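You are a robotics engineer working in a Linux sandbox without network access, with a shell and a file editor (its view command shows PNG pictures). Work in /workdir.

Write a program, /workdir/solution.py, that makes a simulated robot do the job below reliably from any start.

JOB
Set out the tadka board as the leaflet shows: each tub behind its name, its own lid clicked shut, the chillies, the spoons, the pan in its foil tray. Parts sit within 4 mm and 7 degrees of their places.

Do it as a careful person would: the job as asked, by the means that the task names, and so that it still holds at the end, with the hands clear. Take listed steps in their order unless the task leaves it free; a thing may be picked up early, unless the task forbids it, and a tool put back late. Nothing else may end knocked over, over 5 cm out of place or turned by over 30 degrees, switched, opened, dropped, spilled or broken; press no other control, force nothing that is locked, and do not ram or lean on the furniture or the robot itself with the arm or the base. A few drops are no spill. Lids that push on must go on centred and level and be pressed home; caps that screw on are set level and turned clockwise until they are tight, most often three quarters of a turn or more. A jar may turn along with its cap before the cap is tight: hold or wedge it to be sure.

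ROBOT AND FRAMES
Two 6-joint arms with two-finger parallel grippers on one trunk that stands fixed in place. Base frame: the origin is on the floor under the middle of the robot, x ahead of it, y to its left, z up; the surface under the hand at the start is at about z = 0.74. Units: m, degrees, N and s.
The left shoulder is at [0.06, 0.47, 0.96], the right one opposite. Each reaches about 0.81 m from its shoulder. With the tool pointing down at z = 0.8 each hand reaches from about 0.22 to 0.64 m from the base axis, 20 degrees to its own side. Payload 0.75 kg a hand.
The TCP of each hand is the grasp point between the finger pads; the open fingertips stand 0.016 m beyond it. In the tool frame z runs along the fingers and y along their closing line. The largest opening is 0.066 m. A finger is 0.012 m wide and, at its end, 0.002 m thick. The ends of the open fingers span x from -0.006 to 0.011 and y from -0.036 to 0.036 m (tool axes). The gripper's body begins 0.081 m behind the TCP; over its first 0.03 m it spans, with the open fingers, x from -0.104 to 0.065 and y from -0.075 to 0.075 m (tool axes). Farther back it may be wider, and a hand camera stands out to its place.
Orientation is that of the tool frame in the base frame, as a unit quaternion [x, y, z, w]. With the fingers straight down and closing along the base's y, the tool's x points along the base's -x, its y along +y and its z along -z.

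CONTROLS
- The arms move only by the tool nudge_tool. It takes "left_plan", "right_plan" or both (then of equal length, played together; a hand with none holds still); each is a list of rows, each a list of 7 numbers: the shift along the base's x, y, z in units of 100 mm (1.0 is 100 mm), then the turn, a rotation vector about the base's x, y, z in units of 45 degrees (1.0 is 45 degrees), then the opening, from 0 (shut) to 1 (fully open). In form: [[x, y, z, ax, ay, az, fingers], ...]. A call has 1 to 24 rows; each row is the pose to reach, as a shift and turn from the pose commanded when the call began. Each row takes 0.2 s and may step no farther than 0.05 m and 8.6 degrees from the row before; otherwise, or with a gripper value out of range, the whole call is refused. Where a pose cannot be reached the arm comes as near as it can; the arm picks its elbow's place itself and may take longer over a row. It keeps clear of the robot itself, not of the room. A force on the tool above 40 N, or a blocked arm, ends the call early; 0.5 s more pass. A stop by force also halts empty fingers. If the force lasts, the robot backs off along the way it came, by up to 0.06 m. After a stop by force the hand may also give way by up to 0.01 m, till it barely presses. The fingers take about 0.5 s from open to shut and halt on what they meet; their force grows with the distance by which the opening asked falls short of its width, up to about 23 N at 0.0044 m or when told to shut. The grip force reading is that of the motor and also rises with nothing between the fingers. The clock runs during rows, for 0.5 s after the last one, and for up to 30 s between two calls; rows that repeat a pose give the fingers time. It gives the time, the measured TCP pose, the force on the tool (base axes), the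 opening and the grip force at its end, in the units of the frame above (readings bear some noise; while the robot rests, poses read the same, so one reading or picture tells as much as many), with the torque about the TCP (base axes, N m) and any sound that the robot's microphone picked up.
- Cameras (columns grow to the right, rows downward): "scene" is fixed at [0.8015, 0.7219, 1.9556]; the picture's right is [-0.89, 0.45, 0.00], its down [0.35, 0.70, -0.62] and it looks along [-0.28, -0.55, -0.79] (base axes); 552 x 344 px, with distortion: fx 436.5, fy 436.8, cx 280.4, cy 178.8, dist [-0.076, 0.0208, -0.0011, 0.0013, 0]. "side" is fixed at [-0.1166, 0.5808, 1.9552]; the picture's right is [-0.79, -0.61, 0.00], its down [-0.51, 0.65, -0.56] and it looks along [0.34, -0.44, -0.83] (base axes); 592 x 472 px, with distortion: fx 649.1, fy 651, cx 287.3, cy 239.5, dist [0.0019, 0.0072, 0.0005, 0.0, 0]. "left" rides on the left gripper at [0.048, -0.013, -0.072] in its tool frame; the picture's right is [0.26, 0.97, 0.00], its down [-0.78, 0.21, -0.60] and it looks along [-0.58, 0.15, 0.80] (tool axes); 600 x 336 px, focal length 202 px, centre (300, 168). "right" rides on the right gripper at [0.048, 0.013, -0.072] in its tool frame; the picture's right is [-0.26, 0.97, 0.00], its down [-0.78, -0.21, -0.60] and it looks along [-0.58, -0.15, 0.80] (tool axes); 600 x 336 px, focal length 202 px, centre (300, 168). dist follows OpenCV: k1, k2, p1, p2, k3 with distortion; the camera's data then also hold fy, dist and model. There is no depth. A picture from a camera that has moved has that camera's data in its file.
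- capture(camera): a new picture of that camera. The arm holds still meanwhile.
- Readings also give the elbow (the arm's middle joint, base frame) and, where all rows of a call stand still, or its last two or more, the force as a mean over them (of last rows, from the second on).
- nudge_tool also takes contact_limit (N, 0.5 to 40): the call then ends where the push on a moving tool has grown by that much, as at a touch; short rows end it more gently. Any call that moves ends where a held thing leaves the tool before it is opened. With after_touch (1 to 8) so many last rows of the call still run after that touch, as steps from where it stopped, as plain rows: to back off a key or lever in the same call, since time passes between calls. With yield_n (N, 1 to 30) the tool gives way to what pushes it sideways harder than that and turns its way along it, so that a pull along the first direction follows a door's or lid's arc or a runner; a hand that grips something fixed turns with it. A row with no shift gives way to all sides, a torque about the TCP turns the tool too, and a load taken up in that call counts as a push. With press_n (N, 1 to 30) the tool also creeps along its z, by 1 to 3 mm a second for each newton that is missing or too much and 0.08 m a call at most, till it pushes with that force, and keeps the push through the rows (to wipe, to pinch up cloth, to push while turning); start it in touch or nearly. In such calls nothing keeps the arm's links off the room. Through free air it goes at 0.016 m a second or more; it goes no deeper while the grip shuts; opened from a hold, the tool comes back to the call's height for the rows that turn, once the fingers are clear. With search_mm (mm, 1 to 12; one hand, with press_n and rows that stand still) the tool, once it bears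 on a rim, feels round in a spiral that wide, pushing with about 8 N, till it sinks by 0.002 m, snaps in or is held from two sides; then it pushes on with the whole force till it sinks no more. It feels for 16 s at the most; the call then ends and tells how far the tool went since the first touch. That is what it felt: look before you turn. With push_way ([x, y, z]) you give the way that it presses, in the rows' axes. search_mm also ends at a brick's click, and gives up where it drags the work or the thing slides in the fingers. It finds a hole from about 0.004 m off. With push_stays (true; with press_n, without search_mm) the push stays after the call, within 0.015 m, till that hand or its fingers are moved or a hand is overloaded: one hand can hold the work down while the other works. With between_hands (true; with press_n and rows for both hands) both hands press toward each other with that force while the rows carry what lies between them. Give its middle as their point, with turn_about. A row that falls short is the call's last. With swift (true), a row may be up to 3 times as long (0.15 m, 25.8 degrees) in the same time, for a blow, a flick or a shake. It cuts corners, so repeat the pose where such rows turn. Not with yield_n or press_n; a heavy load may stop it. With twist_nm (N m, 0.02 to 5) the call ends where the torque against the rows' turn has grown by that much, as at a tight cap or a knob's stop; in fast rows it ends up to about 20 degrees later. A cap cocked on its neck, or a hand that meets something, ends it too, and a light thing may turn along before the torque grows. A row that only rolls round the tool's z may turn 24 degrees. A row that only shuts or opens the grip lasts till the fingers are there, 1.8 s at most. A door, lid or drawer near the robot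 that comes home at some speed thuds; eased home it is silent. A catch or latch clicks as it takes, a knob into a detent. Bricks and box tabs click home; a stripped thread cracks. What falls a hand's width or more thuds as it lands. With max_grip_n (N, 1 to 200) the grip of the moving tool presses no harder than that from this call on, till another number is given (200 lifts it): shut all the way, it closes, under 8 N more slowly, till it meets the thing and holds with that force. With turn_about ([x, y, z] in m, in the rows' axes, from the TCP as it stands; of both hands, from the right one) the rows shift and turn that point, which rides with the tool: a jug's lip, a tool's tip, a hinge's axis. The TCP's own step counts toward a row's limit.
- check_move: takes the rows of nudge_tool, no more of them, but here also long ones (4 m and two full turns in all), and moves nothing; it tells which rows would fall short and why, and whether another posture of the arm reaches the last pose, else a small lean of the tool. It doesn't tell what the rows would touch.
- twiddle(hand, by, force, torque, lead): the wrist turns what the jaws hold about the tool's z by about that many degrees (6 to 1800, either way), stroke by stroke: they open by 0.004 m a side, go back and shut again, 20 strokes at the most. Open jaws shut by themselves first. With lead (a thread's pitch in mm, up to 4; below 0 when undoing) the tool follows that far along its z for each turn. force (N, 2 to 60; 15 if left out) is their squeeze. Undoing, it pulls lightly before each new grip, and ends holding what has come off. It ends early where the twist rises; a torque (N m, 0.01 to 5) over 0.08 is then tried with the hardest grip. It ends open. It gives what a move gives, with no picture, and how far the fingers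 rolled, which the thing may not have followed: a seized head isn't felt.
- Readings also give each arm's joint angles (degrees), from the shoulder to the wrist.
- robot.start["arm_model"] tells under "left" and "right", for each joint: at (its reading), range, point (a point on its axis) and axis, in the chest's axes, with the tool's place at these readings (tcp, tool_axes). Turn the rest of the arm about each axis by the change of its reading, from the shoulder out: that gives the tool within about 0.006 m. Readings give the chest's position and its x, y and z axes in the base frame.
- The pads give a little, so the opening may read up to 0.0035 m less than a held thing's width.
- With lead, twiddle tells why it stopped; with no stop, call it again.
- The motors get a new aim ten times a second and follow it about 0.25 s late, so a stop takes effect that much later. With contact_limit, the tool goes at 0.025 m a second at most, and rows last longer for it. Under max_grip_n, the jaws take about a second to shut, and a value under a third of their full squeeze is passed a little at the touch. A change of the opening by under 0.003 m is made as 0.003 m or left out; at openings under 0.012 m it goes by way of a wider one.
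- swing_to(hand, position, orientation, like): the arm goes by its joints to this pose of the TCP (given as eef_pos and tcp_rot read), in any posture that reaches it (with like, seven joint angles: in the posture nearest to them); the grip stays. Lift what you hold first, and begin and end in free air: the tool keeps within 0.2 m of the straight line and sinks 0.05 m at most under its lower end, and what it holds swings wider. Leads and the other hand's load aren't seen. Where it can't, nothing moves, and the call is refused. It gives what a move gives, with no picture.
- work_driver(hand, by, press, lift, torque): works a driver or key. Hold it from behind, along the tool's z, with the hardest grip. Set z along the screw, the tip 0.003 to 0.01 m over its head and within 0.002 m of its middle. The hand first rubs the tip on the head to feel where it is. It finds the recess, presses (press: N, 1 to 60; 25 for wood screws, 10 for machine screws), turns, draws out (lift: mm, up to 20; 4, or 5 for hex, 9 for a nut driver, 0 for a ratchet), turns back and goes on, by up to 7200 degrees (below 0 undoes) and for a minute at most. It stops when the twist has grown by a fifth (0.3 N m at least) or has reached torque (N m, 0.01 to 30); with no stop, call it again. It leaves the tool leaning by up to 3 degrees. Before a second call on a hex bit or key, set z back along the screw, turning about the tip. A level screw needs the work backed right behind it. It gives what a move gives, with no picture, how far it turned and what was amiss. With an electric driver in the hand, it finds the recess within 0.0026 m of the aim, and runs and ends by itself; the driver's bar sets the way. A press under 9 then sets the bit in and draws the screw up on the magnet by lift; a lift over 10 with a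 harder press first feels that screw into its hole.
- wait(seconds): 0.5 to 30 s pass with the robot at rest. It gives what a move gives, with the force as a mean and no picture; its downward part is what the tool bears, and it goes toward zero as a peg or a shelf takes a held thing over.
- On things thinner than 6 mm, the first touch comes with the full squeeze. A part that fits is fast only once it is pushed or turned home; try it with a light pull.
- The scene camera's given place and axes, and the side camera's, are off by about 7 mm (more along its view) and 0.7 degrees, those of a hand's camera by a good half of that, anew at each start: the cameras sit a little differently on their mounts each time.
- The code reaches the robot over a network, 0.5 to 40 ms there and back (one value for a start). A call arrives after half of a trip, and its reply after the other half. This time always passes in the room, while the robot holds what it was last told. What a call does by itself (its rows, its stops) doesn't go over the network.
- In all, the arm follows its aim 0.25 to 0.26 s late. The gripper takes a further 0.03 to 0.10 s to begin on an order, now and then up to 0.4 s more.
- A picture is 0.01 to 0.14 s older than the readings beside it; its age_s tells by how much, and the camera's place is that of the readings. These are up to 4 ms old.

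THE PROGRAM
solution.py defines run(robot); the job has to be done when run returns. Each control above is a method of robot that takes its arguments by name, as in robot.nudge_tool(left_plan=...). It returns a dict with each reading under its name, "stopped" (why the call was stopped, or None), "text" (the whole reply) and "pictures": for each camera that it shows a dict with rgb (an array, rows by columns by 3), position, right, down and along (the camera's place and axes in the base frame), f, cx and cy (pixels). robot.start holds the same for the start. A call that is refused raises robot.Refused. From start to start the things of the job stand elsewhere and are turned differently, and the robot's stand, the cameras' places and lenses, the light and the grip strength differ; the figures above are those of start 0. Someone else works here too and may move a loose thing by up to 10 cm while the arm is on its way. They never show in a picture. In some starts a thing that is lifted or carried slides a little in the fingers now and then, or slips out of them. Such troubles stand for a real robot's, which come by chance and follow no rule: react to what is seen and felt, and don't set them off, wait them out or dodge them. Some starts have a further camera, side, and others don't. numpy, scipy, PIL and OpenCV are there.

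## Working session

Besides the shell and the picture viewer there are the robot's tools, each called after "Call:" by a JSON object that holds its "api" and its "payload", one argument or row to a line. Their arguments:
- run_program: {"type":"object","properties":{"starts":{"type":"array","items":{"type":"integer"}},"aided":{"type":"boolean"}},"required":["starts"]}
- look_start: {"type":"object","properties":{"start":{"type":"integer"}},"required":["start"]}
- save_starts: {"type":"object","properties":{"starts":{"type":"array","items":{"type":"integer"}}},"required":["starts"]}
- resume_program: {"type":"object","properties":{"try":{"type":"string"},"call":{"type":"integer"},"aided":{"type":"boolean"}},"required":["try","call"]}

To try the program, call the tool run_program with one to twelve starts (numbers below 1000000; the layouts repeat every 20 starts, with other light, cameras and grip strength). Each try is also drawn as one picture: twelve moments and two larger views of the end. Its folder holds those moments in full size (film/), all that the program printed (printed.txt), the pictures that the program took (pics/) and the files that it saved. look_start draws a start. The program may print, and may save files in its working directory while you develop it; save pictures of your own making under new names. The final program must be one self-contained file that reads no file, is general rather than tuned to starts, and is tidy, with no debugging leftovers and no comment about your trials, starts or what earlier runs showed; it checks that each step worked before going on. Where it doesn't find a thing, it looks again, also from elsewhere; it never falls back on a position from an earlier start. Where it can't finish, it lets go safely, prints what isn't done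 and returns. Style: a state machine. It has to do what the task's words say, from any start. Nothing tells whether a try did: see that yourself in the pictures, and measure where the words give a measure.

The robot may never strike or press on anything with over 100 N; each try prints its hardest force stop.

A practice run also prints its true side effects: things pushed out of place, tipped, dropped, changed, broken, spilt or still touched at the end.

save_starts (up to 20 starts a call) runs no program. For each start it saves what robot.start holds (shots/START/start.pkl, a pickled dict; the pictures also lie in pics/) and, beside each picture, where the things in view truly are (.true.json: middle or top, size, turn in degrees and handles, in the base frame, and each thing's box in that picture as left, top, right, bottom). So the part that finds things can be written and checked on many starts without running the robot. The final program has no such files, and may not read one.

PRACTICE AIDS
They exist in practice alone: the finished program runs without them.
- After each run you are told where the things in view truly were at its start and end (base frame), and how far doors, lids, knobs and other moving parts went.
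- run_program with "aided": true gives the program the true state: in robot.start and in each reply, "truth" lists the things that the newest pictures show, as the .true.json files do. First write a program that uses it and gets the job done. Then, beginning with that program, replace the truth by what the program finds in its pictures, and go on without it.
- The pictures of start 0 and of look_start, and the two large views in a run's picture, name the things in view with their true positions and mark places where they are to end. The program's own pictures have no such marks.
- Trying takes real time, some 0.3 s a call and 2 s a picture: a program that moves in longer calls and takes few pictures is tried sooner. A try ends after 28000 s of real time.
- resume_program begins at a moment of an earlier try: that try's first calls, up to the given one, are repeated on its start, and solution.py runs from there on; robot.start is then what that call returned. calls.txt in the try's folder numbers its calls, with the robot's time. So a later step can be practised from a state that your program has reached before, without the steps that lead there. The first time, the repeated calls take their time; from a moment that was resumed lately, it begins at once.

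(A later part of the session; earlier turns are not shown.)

```bash
cd /workdir; cat src/45_scene.py src/50_plan.py
```

```text
TABLE_SOLID = Solid(pose((0.5, 0, 0)), (1.0, 2.0, TABLE))
TRUNK = Solid(pose((0, 0, TABLE)), (0.35, 1.3, 0.095))


class Scene:
    """What is known of the table: the board, the parts in the leaflet's order, and what they came on."""

    def __init__(self, calibration):
        self.calibration = calibration
        self.board, self.holder = Board("tadka board"), Holder("spoon holder")
        self.mats = [Mat("mat of the tubs"), Mat("mat of the pan")]
        self.tubs = [Tub(colour) for colour in WELLS]
        self.lids = [Lid(tub) for tub in self.tubs]
        self.chillies = [Chilli(f"{side} chilli", x) for side, x in zip(("left", "middle", "right"), GROOVES)]
        self.spoons = [Spoon("large spoon", SLOTS[0], 129.7, 20.7, 15.0),
                       Spoon("medium spoon", SLOTS[1], 117.6, 14.4, 10.3),
                       Spoon("small spoon", SLOTS[2], 106.2, 9.0, 6.0)]
        self.foil = Foil()
        self.pan = Pan(self.foil)
        middle_first = self.spoons[1:] + self.spoons[:1]
        self.steps = [self.tubs, self.lids, self.chillies, middle_first, [self.foil], [self.pan]]
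        self.parts = [self.pan, self.foil, *self.tubs, *self.lids, *self.chillies, *self.spoons]
        self.keep_out = [TRUNK]

    def loose_solids(self, *but):
        return [solid for thing in (*self.parts, self.holder) if thing not in but for solid in thing.solids()]

    def obstacles(self, *but):
        return self.loose_solids(*but) + self.board.solids()[2:] + self.keep_out

    def supports(self):
        return [TABLE_SOLID, *self.board.solids()[:1], *(solid for mat in self.mats for solid in mat.solids())]

    def blinds(self, thing):
        """What may hide the thing from a camera."""
        return self.loose_solids(thing) + self.board.solids()[::2]

    def on_board(self, place):
        return self.board.solids()[0].distance(place[:3, 3] * (1, 1, 0) + UP * (BOARD_TOP - 0.01)) < 0

    def board_moved(self, place):
        for part in self.parts:
            if part.place is not None and self.board.place is not None and self.on_board(part.place):
                part.place = place @ inverse(self.board.place) @ part.place
        self.board.place = place

    def watch_board(self, view):
        """Learns what the view tells of the board and the arm; tells whether it showed the board."""
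        calibration, board, solids = self.calibration, self.board, self.loose_solids()
        view.camera, fit = calibration.camera(view.hand, view.q), None
        if board.place is not None:
            doubt = 2 * calibration.doubt(view.hand, view.q) + spread(1 * DEG, 4 * MM)
            fit = fit_outline([view], board.shape, board.place, doubt, view.eye, 30, solids, 3)
            if fit.seen < (60 if fit.share > 0.8 else 120 if fit.share > 0.65 else 200):
                return False
        if fit is None or fit.share <= 0.65:
            fit = find(board, [view], [], TABLE_AREA if fit is None else area_round(board.centre, 0.14))
            if fit is None or fit.seen < 200:
                return False
            calibration.loosen_board(0.1, fit.place)
        calibration.learn(view, fit)
        view.camera = calibration.camera(view.hand, view.q)
        self.board_moved(calibration.board)
        return True

    def note(self, thing, place, views):
        """Records a fitted place; a tub's turn comes from its label, a standing spoon's from its holder."""
        if isinstance(thing, Tub):
            blinds = self.blinds(thing)
            turn = thing.label_turn(place, views_of(thing, place, views, blinds, 8), blinds)
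            place = place @ pose(rotation=rot_z(turn))
            if self.on_board(place):
                self.lids[self.tubs.index(thing)].goal[:2, 3] = (inverse(self.board.place) @ place)[:2, 3]
        elif isinstance(thing, Spoon) and clearance(place[:3, 3], self.holder.solids()) < 5 * MM:
            place = spun(place, wrap(2 * (yaw_of(self.holder.place) - yaw_of(place))) / 2, place[:3, 3])
        thing.place = place

    def search(self, thing, views, area):
        solids = self.board.solids() if thing is self.holder else self.blinds(thing)
        fit = find(thing, views, solids, area)
        if fit is not None:
            self.note(thing, fit.place, views)

    def search_all(self, views):
        """Finds whatever is missing."""
        for part in self.parts:
            if part.place is None:
                self.search(part, views, TABLE_AREA)
        standing = [spoon for spoon in self.spoons if spoon.place is not None and tilt_of(spoon.place) < 20 * DEG]
        for thing, load in ((self.holder, standing), (self.mats[0], self.tubs + self.lids),
                            (self.mats[1], [self.pan, self.foil, *self.chillies, *standing])):
            centres = [part.centre for part in load if part.place is not None and not self.on_board(part.place)]
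            if thing.place is None and centres:
                self.search(thing, views, area_round(np.mean(centres, 0), 0.06))

    def fence_off(self):
        """Keeps the hands out of the space behind the work, where the leaflet leans."""
        back = max(apply(thing.place, thing.points)[:, 0].max()
                   for thing in (self.board, *self.parts) if thing.place is not None)
        self.keep_out = [TRUNK, Solid(pose((back + 0.11, 0, TABLE - 0.02), rot_y(18 * DEG)), (0.1, 0.55, 0.45))]

    def refit(self, thing, views):
        """Fits the thing near its known place, level or else askew; tells whether it is there."""
        solids, on_board = self.blinds(thing), self.on_board(thing.place)
        leeway = thing.leeway.copy()
        if on_board:
            leeway[5, 5] = (0.6 * MM) ** 2
        fits = [fit_thing(thing, thing.place, views, solids, 20, leeway + SLANT * (on_board and thing.large))]
        fits += [fit_thing(thing, self.board.place @ seat, views, solids, 0, leeway + SLANT)
                 for seat in thing.seats if on_board]
        fit = max(fits, key=lambda fit: fit.merit)
        if fit.share < 0.7 and (on_board or not thing.accepts(fit)):
            askew = fit_askew(thing, thing.place, views, solids)
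            fit = askew if askew.merit > 1.4 * fit.merit and askew.share > 0.65 else fit
        if not thing.accepts(fit):
            return False
        self.note(thing, fit.place, views)
        return True

    def check_neighbours(self, part, view):
        """Brings the things round a part up to date; tells whether none of them is plainly gone."""
        all_there, level = True, spread([0, 0, 4 * DEG], [4 * MM, 4 * MM, 0])
        for thing in (self.holder, *self.parts):
            if thing is part or thing.place is None or self.on_board(thing.place):
                continue
            if norm(thing.centre - part.centre) < thing.reach + 0.08:
                whole = len(thing.shape(apply(inverse(thing.place), view.eye)))
                fit = fit_thing(thing, thing.place, [view], self.blinds(thing), 14, np.minimum(level, thing.leeway))
                if thing.accepts(fit) and fit.seen > 0.5 * whole:
                    thing.place = fit.place
                elif fit.seen > 0.7 * whole and fit.share < 0.3:
                    thing.lose()
                    all_there = False
        return all_there


# ----------------------------------------------------------------------------------------------
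# Planning: which hand takes a thing by which grasp, and along which way it goes.
# ----------------------------------------------------------------------------------------------
STANDOFF = 0.05


def room_at(tools, points, needs, solids):
    """For each tool pose, the least spare room between these points of the tool and the solids."""
    world = points @ np.swapaxes(tools[:, :3, :3], 1, 2) + tools[:, None, :3, 3]
    low, high = world.min((0, 1)), world.max((0, 1))
    near = [solid for solid in solids
            if norm(np.clip(solid.place[:3, 3], low, high) - solid.place[:3, 3]) < norm(solid.size) + 0.03]
    return (clearance(world, near) - needs).min(1)


def freedom(arm, tools):
    """From 0 (not at all) to 1, how freely the arm reaches these poses and those just above and behind."""
    stages = np.array([tools, backed(tools, STANDOFF), raised(tools, 0.06)])
    least = slack(arm.joints(stages)).min(0)
    return np.minimum(1, least / (25 * DEG)) * (least > LEAST_SLACK) * (tools[..., 2, 2] < -0.35)


def ease(arm, tools, gape, supports, obstacles, wanted=True):
    """From 0 (impossible) to 1, how easily the arm takes or leaves something at each of these poses."""
    scores = freedom(arm, tools) * wanted
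    able = np.flatnonzero(scores)
    if len(able):
        tools, gripper = tools[able], gripper_points(gape)
        room = np.min([room_at(stage, *gripper, obstacles) for stage in (tools, backed(tools, 0.02), raised(tools, 0.03))]
                      + [room_at(backed(tools, STANDOFF), *gripper_points(FULL_OPENING), obstacles)], 0)
        clear = (room > 0) & (room_at(tools, *gripper, supports) > 0)
        scores[able] *= clear * np.minimum(1, 0.3 + room / (10 * MM))
    return scores


def route(arm, start, target, solids, width, load=()):
    """The corners of the lowest clear way to the target, or None. load: points that the tool carries."""
    points, needs = gripper_points(width)
    sags = [2 * MM + 0.1 * norm(point - FINGERTIP) for point in load]
    points, needs = np.vstack([points, *load]), np.r_[needs, sags]
    for height in min(start[2, 3], target[2, 3]) + np.arange(0, 0.25, 0.01):
        first, last = (raised(tool, max(0.0, height - tool[2, 3])) for tool in (start, target))
        middle = between(arm.hand, first, last, 0.5)
        outward = unit((middle[:3, 3] - shoulder(arm.hand)) * (1, 1, 0))
        for detour in [[]] + [[shifted(middle, outward * step)] for step in (0.05, -0.05, 0.1, -0.1, 0.16, -0.16)]:
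            corners = [start, first, *detour, last, target]
            if arm.can_follow(steps_along(arm.hand, corners, 0.03)):
                level = np.array([first, *steps_along(arm.hand, corners[1:-1], 0.02)])
                if room_at(level, points, needs, solids).min() > 7 * MM:
                    return [corner for before, corner in zip(corners, corners[1:])
                            if norm(twist_between(before, corner)) > 2 * MM] or [target]
                break
    return None


def viewpoint(point, heading, lean, distance):
    """The tool's pose from which the camera sees the point just below the fingertips."""
    rotation = tool_rotation(heading, lean)
    return pose(point - rotation @ (CAMERA + distance * rot_y(-22 * DEG) @ UP), rotation)


@dataclass
class Transfer:
    """One hand's way with a part, between two places that are given in the board's frame."""
    arm: Arm
    grasp: np.ndarray
    origin: np.ndarray
    target: np.ndarray


class Planner:
    """Finds the easiest way for a part to its goal, by way of another place if one grasp won't do."""
    GOOD = 0.25

    def __init__(self, scene, arms, part):
        self.scene, self.arms, self.part = scene, arms, part
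        self.supports, self.obstacles = scene.supports(), scene.obstacles(part, part.base)

    def eases(self, place, wanted=(True, True)):
        return np.array([ease(arm, place @ self.part.tools, self.part.gape, self.supports, self.obstacles, want)
                         for arm, want in zip(self.arms, wanted)])

    def joined(self, first, second):
        return np.minimum(first, second) ** 0.7 * np.maximum(first, second) ** 0.3 * self.part.liking

    def turns_of(self, place, count):
        return [spun(place, k * 2 * math.pi / count, apply(place, self.part.middle)) for k in range(count)]

    def goals(self):
        goal = self.scene.board.place @ self.part.goal
        return self.turns_of(goal, 8) if self.part.any_yaw else [goal]

    def stations(self):
        """Places where the part could be set down to take it anew."""
        part = self.part
        if isinstance(part, RoundPart):
            return self.turns_of(part.place, 12)[1:] + (self.turns_of(self.goals()[0], 12) if not part.any_yaw else [])
        rest = min(part.rests, key=lambda rest: norm(rest.attitude[2, :3] - part.place[2, :3]))
        if rest.hidden > 0:
            return []
        places = [pose(apply(mat.place, (x, y, 9 * MM))) @ rest.attitude for mat in self.scene.mats
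                  if mat.place is not None for x in np.arange(-2, 3) * 0.045 for y in np.arange(-2, 3) * 0.03]
        return [place for spot in places if clearance(apply(spot, part.middle), self.obstacles) > 0.03
                for place in self.turns_of(spot, 12) if self.has_room(place)]

    def has_room(self, place):
        points = apply(place, self.part.load)
        under = points * (1, 1, 0) + UP * (MAT_TOP - 1 * MM)
        return clearance(points, self.obstacles).min() > 12 * MM and clearance(under, self.supports[2:]).max() < 0

    def options(self):
        """Pairs of a target and how well each arm's grasps serve on the way by it."""
        here = self.eases(self.part.place)
        liked = here * self.part.liking
        wanted = liked > 0.5 * liked.max() if self.part.any_yaw else here > 0
        options = [(goal, self.joined(here, self.eases(goal, wanted))) for goal in self.goals()]
        if max(scores.max() for _, scores in options) < self.GOOD:
            ends = np.max([self.eases(goal) for goal in self.goals()], 0)
            for station in self.stations():
                there = self.eases(station, (here > 0) | (ends > 0))
                options.append((station, 0.5 * np.minimum(self.joined(here, there), self.joined(there, ends).max())))
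        return options

    def plan(self):
        options, part = self.options(), self.part
        scores = np.array([scores for _, scores in options])
        for flat in np.argsort(-scores, axis=None)[:30]:
            option, hand, grasp = np.unravel_index(flat, scores.shape)
            arm, tool, target = self.arms[hand], part.tools[grasp], options[option][0]
            if scores.flat[flat] > 0 and route(arm, part.place @ tool, target @ tool, self.supports + self.obstacles,
                                               part.girth, apply(inverse(tool), part.load)):
                to_board = inverse(self.scene.board.place)
                return Transfer(arm, tool, to_board @ part.place, to_board @ target)
        return None
```

```bash
cd /workdir; cat src/40_find.py; cat exp/x2.py; cat dev/trace.py; cat dev/fo7.py; cat src/24_gripper.py | head -50
```

```text
# ----------------------------------------------------------------------------------------------
# Finding a thing anywhere on the table.
# ----------------------------------------------------------------------------------------------
TABLE_AREA = np.array([[0.18, -0.62], [0.82, 0.62]])
SIGHT = 0.45
SLANT = spread([7 * DEG, 7 * DEG, 0], 5 * MM)


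def area_round(point, reach):
    return np.clip([point[:2] - reach, point[:2] + reach], *TABLE_AREA)


def clearance(points, solids):
    return np.min([solid.distance(points) for solid in solids] + [np.ones(points.shape[:-1])], 0)


def likely_places(thing, views, solids, rest, height, area, count):
    """The poses, lying in this way, at which the thing's outline best agrees with the views."""
    xs, ys = (np.arange(low, high + thing.grain, thing.grain) for low, high in area.T)
    grid = np.stack(np.meshgrid(xs, ys, [height], indexing="ij"), -1).reshape(-1, 3)
    vacant = clearance(grid + UP * apply(rest.attitude, thing.middle)[2], solids) > 0
    yaws = np.arange(rest.yaws) * rest.period / rest.yaws
    outline = thing.shape(thing.typical_eye).placed(rest.attitude)
    outline = outline[outline.points[:, 2] >= rest.hidden].thinned(30 + round(200 * thing.reach))
    few = outline.thinned(7)
    total, weight = np.zeros((2, len(grid), len(yaws)), np.float32)
    for view in views:
        slopes = view.slopes(outline.paint, 0.5 * thing.grain / MM)
        offsets = view.eye - grid
        distances = np.linalg.norm(offsets, axis=1)
        ahead = vacant & (-offsets @ view.camera[:3, 2] > 0.4 * distances) & (distances < SIGHT + thing.reach)
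        cells, turns = np.nonzero(ahead[:, None] & (total > 0.15 * (weight - 0.6)))
        for first in range(0, len(cells), 8000):
            cell, turn = cells[first:first + 8000], turns[first:first + 8000]
            facing = np.arctan2(offsets[cell, 1], offsets[cell, 0]) if rest.yaws == 1 else yaws[turn]
            agreed, seen = sweep(view, slopes, few, grid[cell], facing)
            hopeful = agreed > 0.17 * seen
            agreed[hopeful], seen[hopeful] = sweep(view, slopes, outline, grid[cell[hopeful]], facing[hopeful])
            nearness = np.minimum(1, (0.25 + thing.reach) / distances[cell]) ** 2
            total[cell, turn] += agreed * nearness
            weight[cell, turn] += seen * nearness
    scores = (total - 0.2 * weight) / (weight.max(1, keepdims=True) + 1)
    best = peaks_of(scores.max(1).reshape(len(xs), -1), count)
    return [pose(grid[cell], rot_z(yaws[scores[cell].argmax()])) @ rest.attitude
            for cell in best if scores[cell].max() > 0]


def views_of(thing, place, views, solids, count):
    """The views that show most of the thing from nearest."""
    points = apply(place, thing.shape(thing.typical_eye).thinned(24).points)
    worth = [view.sees(points, solids).mean() / norm(view.eye - points.mean(0)) for view in views]
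    return [views[k] for k in np.argsort(worth)[::-1][:count] if worth[k] > 0.3 / (SIGHT + thing.reach)]


def fit_thing(thing, guess, views, solids, search=0, leeway=None):
    """Fits a thing that rests about as guessed."""
    views = views_of(thing, guess, views, solids, 5)
    if not views:
        return Fit(guess, guess[:3, 3])
    return fit_outline(views, thing.shape, guess, thing.leeway if leeway is None else leeway,
                       apply(guess, thing.middle), search, solids, tries=2)


def fit_askew(thing, guess, views, solids):
    """Fits a thing that may lean to any side."""
    leans = np.vstack([np.zeros(3), 12 * DEG * bearings(np.arange(6) * 60 * DEG)])
    guesses = [twisted(guess, np.r_[lean, 0, 0, 0], apply(guess, thing.middle)) for lean in leans]
    return max((fit_thing(thing, guess, views, solids, 16, thing.leeway + SLANT) for guess in guesses),
               key=lambda fit: fit.merit)


def find(thing, views, solids, area):
    """The fit of the thing if the views show it in this area, else None."""
    def worth(fit):
        return fit.matched / (fit.seen + 60) * min(1, 2 * fit.painted)

    doubtful = []
    for rest in thing.rests:
        for height in rest.heights:
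            fits = []
            for guess in likely_places(thing, views, solids, rest, height, area, 6):
                socket = [Solid(pose(guess[:3, 3]), (0.03, 0.03, rest.hidden))] if rest.hidden > 0 else []
                fits.append(fit_thing(thing, guess, views, solids + socket, 12 if thing.grain > 8 * MM else 0))
            if fits and thing.accepts(max(fits, key=worth)):
                return max(fits, key=worth)
            doubtful += fits
    fits = [fit_askew(thing, fit.place, views, solids) for fit in sorted(doubtful, key=worth)[-2:]
            if isinstance(thing, Part)]
    return max((fit for fit in fits if thing.accepts(fit) and fit.share > 0.65), key=worth, default=None)
_K=[0]; _wi=Foil.way_in
def _w(s,grip):
    away=-unit(grip*(1,1,0)); sh=np.cross(UP,away)*(0,1,-1)[_K[0]%3]*MM
    return [(shifted(p,sh),f) for p,f in _wi(s,grip)]
Foil.way_in=_w
def _tr(s):
    for n,k,r in s.robot.log[::-1]:
        for t in r.get('truth') or []:
            if 'foil' in t['name']: return (apply(inverse(s.scene.board.place),t['centre'])[:3]/MM-[-73,-60,0]).round(1),t['tilt']
_ck=Job.check
def _check(s):
    r=_ck(s); part=s.part
    t=s.transfer; tl=s.scene.board.place@t.target@t.grasp; o=math.atan2(*(tl[:3,3]-shoulder(t.arm.hand))[1::-1]); _log('  RESULT',_K[0],round(wrap(heading_of(t.arm.hand,tl)-o)/DEG),_tr(s),r.name,part.done)
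    _K[0]+=1; s.tries[part]=0; s.tries[part,State.PLAN]=0; part.done=False
    return State.CHOOSE if _K[0]<12 else State.END
Job.check=_check
Job.open_parts=lambda s: [s.scene.foil] if s.tries[State.RECOVER]<6 and s.scene.foil.place is not None else []
Job.inspect=lambda s: State.END
Job.bring_board=lambda s: (s.tries.update({State.BRING_BOARD:9}),State.CHOOSE)[1]

def run(robot,_r=run):
    import builtins; p=builtins.print
    globals()['print']=lambda *a,**k: None if a and str(a[0]).startswith('Not done') else p(*a,**k)
    _r(robot)

# ---- development only: tracing -------------------------------------------------------------
import pickle, time, traceback, copy
_F=open('log.txt','w'); _SNAP=[]; _REC=[]; _J=[None]; _FITS=[]
np.set_printoptions(precision=1,suppress=True,linewidth=200)
def _log(*a): print(*a,file=_F,flush=True)
import io,zlib
class _P(pickle.Pickler):
    def persistent_id(s,o):
        if isinstance(o,Rec): return '@robot'
        if isinstance(o,type) and o.__module__==__name__: return o.__name__
        if isinstance(o,dict) and 'pictures' in o: return ('@reply',{k:v for k,v in o.items() if k!='pictures'})
def _dumps(o): b=io.BytesIO(); _P(b).dump(o); return zlib.compress(b.getvalue(),1)
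def _loads(b,robot):
    u=pickle.Unpickler(io.BytesIO(zlib.decompress(b))) if 0 else type('U',(pickle.Unpickler,),{'persistent_load':lambda s,p: robot if p=='@robot' else p[1] if isinstance(p,tuple) else globals()[p]})(io.BytesIO(zlib.decompress(b)))
    return u.load()
def _fmt(tw): return f"r{(tw[:3]/DEG).round(1)} s{(tw[3:]/MM).round(1)}"
def _wrap(cls,name,after):
    f=getattr(cls,name)
    def g(s,*a,**k):
        before=after(s,None,None,*a,**k); r=f(s,*a,**k)
        try: after(s,before if before is not None else True,r,*a,**k)
        except Exception as e: _log('  trace',name,repr(e)[:60])
        return r
    setattr(cls,name,g)
_fo=fit_outline
def fit_outline(*a,**k):
    r=_fo(*a,**k); _FITS.append(r); del _FITS[:-30]; return r
def _state(name):
    f=getattr(Job,name)
    def g(s):
        R=s.robot; c=time.process_time()
        if name in('choose','plan'):
            _SNAP.append((len(R.log)-1,len(_REC),name,_dumps(s.__dict__)))
        if name!='choose': _log(f"{name.upper()} {s.part.name if s.part else ''} #{len(R.log)-1} t{max(a.reply['time'] for a in s.arms):.0f}")
        try: r=f(s)
        except Exception as e: _log('  !!',type(e).__name__,e); raise
        if name=='plan' and r is State.APPROACH:
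            t=s.transfer; tl=s.part.place@t.grasp; m=twist_between(s.part.goal,t.target)
            _log(f"  {t.arm.hand} head {heading_of(t.arm.hand,tl)/DEG:.0f}->{heading_of(t.arm.hand,s.scene.board.place@t.target@t.grasp)/DEG:.0f} lean {180-tilt_of(tl)/DEG:.0f}{'' if tl[2,0]<=0 else 'neg'} off {norm(m[3:])/MM:.0f}mm {norm(m[:3])/DEG:.0f}d cpu {time.process_time()-c:.1f}")
        if name in('survey','find'): _log('  missing',[t.name for t in (*s.scene.parts,s.scene.holder,*s.scene.mats) if t.place is None],f'cpu {time.process_time()-c:.0f}')
        if name in('survey','bring_board') and s.scene.board.place is not None: b=s.scene.board.place; _log(f"  board {b[0,3]:.3f} {b[1,3]:.3f} {yaw_of(b)/DEG:.1f} cpu {time.process_time()-c:.0f}")
        if name=='grasp': _log(f"  w {s.transfer.arm.width/MM:.1f} g {s.transfer.arm.reply[s.transfer.arm.hand+'_grip_force']}")
        return r
    setattr(Job,name,g)
for _n in State:
    if _n is not State.END: _state(_n.name.lower())
def _pic(s,b,r):
    if b is not None: j=_J[0]; _REC.append(dict(hand=s.hand,q=s.q.copy(),width=s.width,call=len(j.robot.log)-1,part=j.part.name if j.part else None,held=None if j.held is None else j.held.copy(),taken=j.taken))
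_wrap(Arm,'picture',_pic)
def _look(s,b,r,arm):
    if b is not None: _REC[-1].update(camera=r.camera.copy(),tool=arm.tool,board=s.scene.board.place,places={t.name:t.place for t in (*s.scene.parts,s.scene.holder)})
_wrap(Job,'look',_look)
def _refit(s,b,r,thing,views):
    if b is None: _FITS.clear(); return thing.place
    d=twist_between(b,thing.place); m=twist_between(thing.goal,inverse(s.board.place)@thing.place)
    _log(f"  refit {thing.name} p{len(_REC)} {'ok' if r else 'FAIL'}",' '.join(f'{f.share:.2f}/{f.seen}' for f in _FITS),'change',_fmt(d),*(['miss',_fmt(m)] if s.on_board(thing.place) else []),f'legible {thing.legible}' if isinstance(thing,Tub) else '')
_wrap(Scene,'refit',_refit)
def _held(s,b,r,*a,**k):
    if b is None: _FITS.clear()
    if b is not None and s.part.seen_in_hand: f=max((f for f in _FITS if norm(f.centre-apply(s.transfer.arm.tool,FINGERTIP))<.03),key=lambda f:f.merit); d=twist_between(s.taken@pose(inverse(s.taken)[:3,:3]@(FINGERTIP-s.taken[:3,3])),s.held@pose(inverse(s.taken)[:3,:3]@(FINGERTIP-s.taken[:3,3]))); _log(f"  held p{len(_REC)} {f.share:.2f}/{f.seen}",_fmt(d),f"w {s.transfer.arm.width/MM:.1f} board {_FITS[0].share:.2f}/{_FITS[0].seen}",f'legible {s.part.legible}' if isinstance(s.part,Tub) else '')
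_wrap(Job,'see_held',_held)
def _lower(s,b,r,nudge):
    if b is not None: _log(f"  lower {nudge/MM} -> {r/MM:.1f}",_fmt(twist_between(s.way_in()[0][-1],s.transfer.arm.tool)),s.transfer.arm.reply[s.transfer.arm.hand+'_contact_force'])
_wrap(Job,'lower',_lower)
def _push(s,b,r,contact,force):
    if b is not None: _log(f"  push {force}",_fmt(twist_between(contact,s.tool)),s.reply[s.hand+'_contact_force'],s.reply.get('heard') or '')
_wrap(Arm,'push_down',_push)
def _read(s,b,r,reply):
    if b is not None and (reply.get('stopped') or reply.get('heard') not in(None,'snap')): _log('  EVENT',s.hand,reply.get('stopped'),reply.get('heard'))
_wrap(Arm,'read',_read)
def _loosen(s,b,r,shift,place=None):
    if b is not None and shift>1.1*MM: _log(f'  loosen {shift/MM:.1f}')
_wrap(Calibration,'loosen_board',_loosen)
def _lose(s,b,r):
    if b is None and s.place is not None: _log('  LOST',s.name)
_wrap(Thing,'lose',_lose)
def _note(s,b,r,thing,views,area):
    if b is not None and _J[0].part is not None: _log('  search',thing.name,None if thing.place is None else (thing.place[:3,3]/MM).round(),'' if thing.place is None else f'tilt {tilt_of(thing.place)/DEG:.0f}')
_wrap(Scene,'search',_note)
def _REFRESH(s):
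    new=Scene(s.calibration)
    for a,b in zip(s.scene.parts+[s.scene.board],new.parts+[new.board]):
        for k in ('tools','liking','body','load','points','middle','reach','clouds','rests'):
            if k in b.__dict__: setattr(a,k,getattr(b,k))
_init=Job.__init__; _run=run
def _newinit(s,robot):
    _J[0]=s
    if not globals().get('RESUME'): _init(s,robot)
    else:
        import base64; s.__dict__.update(_loads(base64.b64decode(RESUME),robot)); _REFRESH(s)
        Job.survey=lambda s: State.CHOOSE
        for a in s.arms: a.grip=0.
Job.__init__=_newinit
def run(robot):
    R=Rec(robot); t0=time.time()
    try: _run(R)
    except Exception: _log(traceback.format_exc()); print(traceback.format_exc()[-600:])
    finally:
        _log(f'real {time.time()-t0:.0f}s'); R.dump(); pickle.dump(_REC,open('rec.pkl','wb')); pickle.dump(_SNAP,open('snap.pkl','wb'))
def _nip(s,b,r):
    if b is None: return len(s.robot.log)
    _log('  nip',' '.join(f"{q[s.hand+'_gripper_width']/MM:.1f}/{q[s.hand+'_grip_force']:.1f}" for n,a,q in s.robot.log[b:][1::2]))
_wrap(Arm,'nip',_nip)
from util import *
import sys
run=os.path.basename(glob.glob(f'../runs/{sys.argv[1]}*')[0]); R,L,F=rec(run); B=None; last=None; out=''
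for k,(n,a,r) in enumerate(L):
    b=truth_of(r,'board'); B=b or B; t=truth_of(r,'foil')
    if n=='nudge_tool' and 'max_grip_n' in a: out+=f'\n{k} grasp:'
    if n=='nudge_tool' and t and B and t['centre'][2]<.786:
        c=apply(inverse(board_truth([B])),t['centre'])/MM-[-73,-60,0]; h='left' if 'left_plan' in a else 'right'
        key=f"({c[0]:.0f},{c[1]:.0f},{c[2]:.0f})t{t['tilt']}"+('o' if r[h+'_gripper_width']>.008 else '')
        if key!=last and norm(c[:2])<25: out+=' '+key
        last=key
print(out.replace('-0,','0,'))


# ----------------------------------------------------------------------------------------------
# The gripper, in the tool's frame. A finger's points are given for the shut finger on the +y side.
# ----------------------------------------------------------------------------------------------
FULL_OPENING = 0.066
FINGERTIP = np.array([0.0042, 0.0, 0.0155])
CAMERA = np.array([0.048, 0.0, -0.072])
FINGER_EDGES = np.array([[14.7, 14.4, -14], [8.9, 0.1, 16.3], [-0.4, -0.65, 14.3], [-18.05, 4.2, -35]]) * MM
KNUCKLE = [[17.8, 4, -30], [17.8, 22, -30]]
FINGER_PIECES = [np.array(piece) * MM for piece in (
    [[8.9, -0.8, 16.3], [8.9, 0.7, 16.3], [-0.4, -0.7, 14.3], [-0.4, 0.7, 14.3], *KNUCKLE,
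     *itertools.product((-25.7, 21.2), (6.2, 24), (-55,))],
    [[19.2 + 9.3 * math.cos(a), y, -49.8 + 9.3 * math.sin(a)]
     for a in np.arange(12) * math.pi / 6 for y in (4.7, 25)] + KNUCKLE,
    list(itertools.product((-20, 21.2), (6.2, 24.3), (-53, -77))))]


def on_fingers(points, width):
    """The points as they lie on either finger at this opening."""
    return [(points + [0, width / 2, 0]) * [1, side, 1] for side in (1, -1)]


def lattice(xs, ys, zs):
    """All points with these coordinates, given in mm."""
    return np.array(list(itertools.product(xs, ys, zs))) * MM


def gripper_points(width):
    """Points all over the gripper, and the room that each needs round it."""
    sections = []
    for depth in (0, 4, 9, 15, 22, 30, 39, 50, 62, 75):
        xs = np.linspace(-0.4 - 0.36 * depth, 8.9 + (0.19 if depth < 50 else 0.28) * depth, 3 + depth // 20)
        sections.append(lattice(xs, (0.1 * depth - 0.7, min(25, 0.8 + 0.46 * depth)), [16.3 - depth]))
        sections[-1][:, 2] -= (8.9 * MM - sections[-1][:, 0]) * 0.21 * (depth == 0)
    points = np.vstack([*on_fingers(np.vstack(sections), width),
                        lattice((-20, 0, 20), np.linspace(-75, 75, 9), (-73, -98)),
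                        lattice((35, 50, 65), (-28, -9, 9, 28), (-68, -92)),
                        lattice((-110, -83, -55), np.linspace(-45, 45, 5), (-92, -140)),
                        lattice((-35, 0, 35), (-35, 0, 35), (-130, -170, -210))])
    return points, 1 * MM + 0.05 * (FINGERTIP[2] - points[:, 2])


def pinch(point, heading, lean, depth=0.0):
    """The tool's pose with the point between its fingers, this deep behind their tips."""
    rotation = tool_rotation(heading, lean)
    return pose(point - rotation @ (FINGERTIP - depth * UP), rotation)


def finger_outline(width):
```

```bash
cd /workdir/dev; cat > q1.py <<'E'
from util import *
import sys
for run in ('030_start41','031_start41'):
    R,L,F=rec(run)
    for k,(n,a,r) in enumerate(L):
        if r.get('stopped'):
            h='left' if 'left_plan' in a else 'right'
            print(run[:3],k,len(a[h+'_plan']),round(r['time']-[x for x in L[:k] if 'time' in x[2]][-1][2]['time'],2),r['stopped'],'|',r['text'][:200].replace('\n',' ') if k<60 else '', r[h+'_gripper_width'],r[h+'_grip_force'])
E
python3 q1.py; cat lg.sh; ./lg.sh 031 | head -70
```

```text
#!/bin/bash
grep -v "^PLAN\|^APPROACH\|^CARRY\|^SET_DOWN\|^CHECK" /workdir/runs/$1*/log.txt | cut -c1-160
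  left head -60->-150 lean 10 off 0mm 0d cpu 1.2
  refit foil tray p3 ok 0.87/283 change r[-0. -0.  0.] s[-1.1  0.3  0.5] 
GRASP foil tray #6 t362
  nip 4.2/0.3 4.5/0.1 3.0/0.8 2.7/2.5
  w 3.0 g 3.3
  EVENT left stopped in row 2 (left hand): the held thing left the tool; the commanded pose is now the measured one None
  !! Setback the left arm was stopped: stopped in row 2 (left hand): the held thing left the tool; the commanded pose is now the measured one
RECOVER foil tray #36 t400
  lower [0. 0.] -> -3.2 r[-0.   0.3 -0.2] s[ 0.3  0.8 -1.2] [5.4, -0.1, -2.7]
  refit foil tray p10 ok 0.89/297 change r[-0. -0. -0.] s[0.3 4.9 0.1] 
  RESULT 0 -58 (array([-354.5,  158.8,   -4. ]), 0) PLAN False
  left head -60->-150 lean 10 off 0mm 0d cpu 1.3
  refit foil tray p13 ok 0.82/297 change r[-0. -0. -0.] s[-0.  -0.1 -0.1] 
GRASP foil tray #65 t445
  nip 3.3/0.4 3.6/0.0 2.7/0.3 2.7/2.9
  w 3.0 g 3.5
  lower [0. 0.] -> -3.2 r[ 0.2  0.5 -0.3] s[-4.7 -1.7 -1.2] [3.3, -5.1, -0.9]
  refit foil tray p18 ok 0.79/260 change r[ 0.3 -6.2 -0. ] s[ 5.9 -0.1  8.2] miss r[ 6.3  0.3 -0. ] s[0.1 5.9 8.2] 
  RESULT 1 -95 (array([-1.1,  2.6,  7. ]), 8) PLAN False
  left head 46->-90 lean 15 off 0mm 135d cpu 3.6
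  refit foil tray p21 ok 0.81/281 change r[-0.2 -2.2 -0. ] s[-1.3  0.3 -0.1] miss r[8.5 0.1 0. ] s[-0.1  4.6  8.1] 
GRASP foil tray #109 t506
  nip 3.9/0.5 3.3/0.0 3.0/1.0 3.0/1.6 2.7/2.9
  w 3.0 g 4.2
  lower [0. 0.] -> -1.7 r[-0.1 -0.3 -0.5] s[-2.8 -2.9  0.3] [2.9, -5.8, -2.3]
  refit foil tray p26 ok 0.82/225 change r[-0.1 -0.6  0. ] s[ 0.  -1.6  0.1] miss r[   0.4    0.7 -135. ] s[ 1.6 -0.   0.1] 
  RESULT 2 -41 (array([0.4, 0.2, 0. ]), 0) CHOOSE True
  left head 60->-120 lean 10 off 0mm 45d cpu 3.5
  refit foil tray p29 ok 0.88/227 change r[-0.1 -0.2 -0. ] s[-0.2  0.1  0. ] miss r[   0.6    0.9 -135. ] s[ 1.5 -0.2  0.1] 
GRASP foil tray #156 t576
  nip 3.6/1.5 4.5/1.4 3.6/1.6 3.6/1.4 3.3/2.5
  w 2.4 g 0.1
  !! Setback it has slipped out
RECOVER foil tray #169 t591
  LOST foil tray
FIND foil tray #172 t594
  search foil tray None 
  missing ['foil tray'] cpu 2
FIND foil tray #179 t608
  search foil tray [ 819. -440.  750.] tilt 0
  missing [] cpu 4
  !! Setback no grasp will do
RECOVER foil tray #225 t696
  !! Setback no grasp will do
RECOVER foil tray #225 t696
  !! Setback no grasp will do
RECOVER foil tray #225 t696
  !! Setback no grasp will do
RECOVER foil tray #225 t696
real 363sTraceback (most recent call last):
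  File "/workdir/dev/q1.py", line 4, in <module>
    R,L,F=rec(run)
          ~~~^^^^^
  File "/workdir/dev/util.py", line 143, in rec
    if run not in _CAP: _CAP[run]=(pickle.load(open(f'/workdir/runs/{run}/rec.pkl','rb')),pickle.load(open(f'/workdir/runs/{run}/log.pkl','rb')),[f for f in sorted(glob.glob(f'/workdir/runs/{run}/pics/*.png'),key=lambda f:int(os.path.basename(f).split('_')[0])) if not os.path.basename(f).startswith('000_')])
                                               ~~~~^^^^^^^^^^^^^^^^^^^^^^^^^^^^^^^^^^^^^
FileNotFoundError: [Errno 2] No such file or directory: '/workdir/runs/030_start41/rec.pkl'
```

```bash
cd /workdir/dev; cat > e1.py <<'E'
from ed import sub
sub('30_','''class Arm:
    """One arm''','''class Slip(Setback):
    """The held thing has shifted in the fingers, or left them."""


class Arm:
    """One arm''')
sub('30_','''        if self.reply["stopped"] or "out of reach" in self.reply["text"]:
            self.servo.lose_track(self.q)
            raise Setback(f"the {self.hand} arm was stopped: {self.reply['stopped'] or 'out of reach'}")''',
'''        why = self.reply["stopped"] or "out of reach" * ("out of reach" in self.reply["text"])
        if why:
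            self.servo.lose_track(self.q)
            raise (Slip if "left the tool" in why else Setback)(why)''')
sub('60_','''            arm.move(tool, stride=0.007, free=False, push=push)
            if arm.tool[2, 3] - tool[2, 3] > 8 * MM:
                break
''','''            with contextlib.suppress(Slip):
                arm.move(tool, stride=0.007, free=False, push=push)
            if not self.holds():
                return 0.0
            if arm.tool[2, 3] - tool[2, 3] > 8 * MM:
                break
''')
sub('26_','''    grasps = [Grasp(spun(grasp.tool, turn * DEG, np.zeros(3)), grasp.cost)
              for turn in ALL_ROUND for grasp in pinches((60, 0, 18.5), (-90, 90))]
    girth, gape = 2.8 * MM, 24 * MM
    large, seen_in_hand = True, False
''','''    grasps = [Grasp(spun(grasp.tool, turn * DEG, np.zeros(3)), grasp.cost) for turn in ALL_ROUND
              for grasp in pinches((60, 0, 13), (-90, 90)) + pinches((60, 0, 18.5), (-90, 90), cost=0.7)]
    girth, gape, drop = 2.8 * MM, 24 * MM, 3.5 * MM
    large, tight, seen_in_hand = True, True, False
''')
sub('26_','''    any_yaw = large = False
''','''    any_yaw = large = tight = False
''')
sub('26_','''for height in (22, 6)]
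        for k, (tilt, height) in enumerate(zip(np.linspace(6, -3, 10).clip(0), np.linspace(6, -2, 10))):''','''for height in (22, 6)]
        for k, (tilt, height) in enumerate(zip(np.linspace(6, -3, 10).clip(0), np.linspace(6, self.drop / MM, 10))):''')
sub('50_','''    def joined(self, first, second):''','''    def final_eases(self, goal, wanted=(True, True)):
        """A tight part is best held so that the fingers close across the arm's plane, where the arm is soft."""
        tools = goal @ self.part.tools
        stiff = [(unit((tools[:, :3, 3] - shoulder(arm.hand)) * (1, 1, 0)) * tools[:, :3, 1]).sum(1) for arm in self.arms]
        return self.eases(raised(goal, max(0.0, self.part.drop)), wanted) * (1 - 0.7 * self.part.tight * np.square(stiff))

    def joined(self, first, second):''')
sub('50_','self.joined(here, self.eases(goal, wanted))','self.joined(here, self.final_eases(goal, wanted))')
sub('50_','np.max([self.eases(goal) for goal','np.max([self.final_eases(goal) for goal')
sub('45_','''        fit = find(thing, views, solids, area)
        if fit is not None:
            self.note(thing, fit.place, views)
''','''        fit = find(thing, views, solids, area)
        if fit is not None:
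            self.note(thing, fit.place, views)
        if isinstance(thing, Part) and (fit is None or self.on_board(fit.place)):
            found, thing.place = thing.place, self.board.place @ thing.goal
            if not self.refit(thing, views):
                thing.place = found
''')
E
python3 e1.py; head -30 ../src/10_geometry.py; grep -n "def unit" -A4 ../src/10_geometry.py; cat > q2.py <<'E'
import glob,json,numpy as np
P=[]
for f in glob.glob('/workdir/shots/*/pics/*scene*.true.json')+glob.glob('/workdir/shots/*/*.true.json'):
    t=json.load(open(f)); t=t if isinstance(t,list) else t.get('things',t)
    for x in t:
        c=x.get('centre') or x.get('middle')
        if c: P.append((x['name'],c))
import collections
d=collections.defaultdict(list)
for n,c in P: d[n.split()[-1]].append(c)
for n,c in d.items(): print(n,len(c),np.min(c,0),np.max(c,0))
E
python3 q2.py
```

```text
"""Sets out the tadka board: tubs, lids, chillies, spoons, then the foil tray and the pan.

Everything is found with the hand cameras, which also keep the soft arms calibrated against the
board. The state machine in Job takes one part at a time through find, plan, approach, grasp, carry,
set down, press and check, and goes back as far as needed whenever a step has not worked.
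"""
import collections
import enum
import itertools
import math
from dataclasses import dataclass, field

import cv2
import numpy as np
from scipy.ndimage import gaussian_filter
from scipy.spatial.transform import Rotation

# ----------------------------------------------------------------------------------------------
# Poses are 4 x 4 matrices in the base frame; lengths are in metres and angles in radians.
# ----------------------------------------------------------------------------------------------
MM = 0.001
DEG = math.pi / 180
UP = np.array([0.0, 0.0, 1.0])
NO_PUSH = np.zeros(3)


def rot_x(a):
    c, s = math.cos(a), math.sin(a)
    return np.array([[1.0, 0, 0], [0, c, -s], [0, s, c]])

118:def unit(vectors):
119-    return vectors / (np.linalg.norm(vectors, axis=-1, keepdims=True) + 1e-12)
120-
121-
122-def bearings(angles):
board 20 [ 0.411 -0.08   0.771] [0.585 0.032 0.771]
tub 120 [ 0.454 -0.465  0.773] [ 0.672 -0.18   0.773]
spoon 60 [0.548 0.171 0.743] [0.694 0.417 0.818]
tray 20 [0.445 0.275 0.762] [0.566 0.426 0.762]
pan 20 [0.318 0.226 0.77 ] [0.441 0.386 0.77 ]
chilli 60 [0.377 0.138 0.755] [0.61  0.294 0.755]
lid 20 [ 0.3   -0.381  0.755] [ 0.427 -0.265  0.755]
```

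```bash
cd /workdir/dev; cat > e2.py <<'E'
from ed import sub
sub('10_','import collections\n','import collections\nimport contextlib\n')
E
python3 e2.py && cd .. && cat >> exp/x2.py <<'E'
_FO=Job.plan
E
python3 dev/build.py dev/trace.py exp/res.py exp/x2.py && python3 -c "import solution"
```

```text
(no output)
```

Call:
{"api": "resume_program", "payload": {
  "try": "015_start41",
  "call": 215,
  "aided": true
}}

```text
start 41: the program ran to its end; ended at 1144 s after 539 calls; force stops 0; side effects: td drip broken; picture: runs/032_start41/film.png
truly, at the start (base frame, m): tadka board middle [0.483, 0.03, 0.771], turned -87.0 degrees; ghee tub middle [0.607, -0.195, 0.773], turned -90.0 degrees; hing tub middle [0.527, -0.195, 0.773], turned -90.0 degrees; cumin tub middle [0.607, -0.355, 0.773], turned -90.0 degrees; mustard tub middle [0.527, -0.275, 0.773], turned -90.0 degrees; garlic tub middle [0.539, -0.364, 0.773], turned 158.0 degrees; turmeric tub middle [0.596, -0.288, 0.773], turned 118.0 degrees; large ghee spoon middle [0.609, 0.313, 0.818], turned -92.0 degrees; medium cumin spoon middle [0.61, 0.417, 0.811], turned -92.0 degrees; small hing spoon middle [0.606, 0.366, 0.806], turned -92.0 degrees; foil drip tray middle [0.505, 0.426, 0.762], turned -92.0 degrees; black tadka pan middle [0.377, 0.386, 0.77], turned -84.0 degrees; whole chilli middle [0.433, 0.294, 0.755], turned -101.0 degrees; whole chilli middle [0.485, 0.291, 0.755], turned -92.0 degrees; whole chilli middle [0.538, 0.289, 0.755], turned -83.0 degrees; yellow lid middle [0.367, -0.275, 0.755], turned 90.0 degrees
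truly, at the end (base frame, m): tadka board middle [0.393, 0.01, 0.771], turned -88.0 degrees; ghee tub middle [0.607, -0.195, 0.773], turned -90.0 degrees; hing tub middle [0.527, -0.195, 0.773], turned -90.0 degrees; cumin tub middle [0.408, -0.027, 0.776], turned -93.0 degrees; mustard tub middle [0.527, -0.275, 0.773], turned -90.0 degrees; garlic tub middle [0.539, -0.364, 0.773], turned 157.0 degrees; turmeric tub middle [0.613, -0.263, 0.773], turned 119.0 degrees; large ghee spoon middle [0.609, 0.313, 0.818], turned -92.0 degrees; medium cumin spoon middle [0.61, 0.417, 0.811], turned -92.0 degrees; small hing spoon middle [0.605, 0.366, 0.806], turned -92.0 degrees; foil drip tray middle [0.332, 0.08, 0.765], turned 178.0 degrees; black tadka pan middle [0.377, 0.386, 0.77], turned -84.0 degrees; whole chilli middle [0.446, 0.043, 0.774], turned 2.0 degrees; whole chilli middle [0.485, 0.291, 0.755], turned -92.0 degrees; whole chilli middle [0.538, 0.289, 0.755], turned -83.0 degrees; yellow lid middle [0.367, -0.275, 0.755], turned 90.0 degrees
Setback on trying to take the part (foil tray): stopped in row 3 (left hand): the held thing left the tool; the commanded pose is now the measured one
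Setback on trying to take the part (foil tray): stopped in row 1 (left hand): the held thing left the tool; the commanded pose is now the measured one
Setback on trying to take the part (foil tray): stopped in row 2 (left hand): the held thing left the tool; the commanded pose is now the measured one
Setback on trying to take the part (foil tray): stopped in row 2 (left hand): the held thing left the tool; the commanded pose is now the measured one
Setback on trying to take the part (foil tray): the fingers did not get round it
Setback on trying to bring it over its place (foil tray): it has slipped out
```

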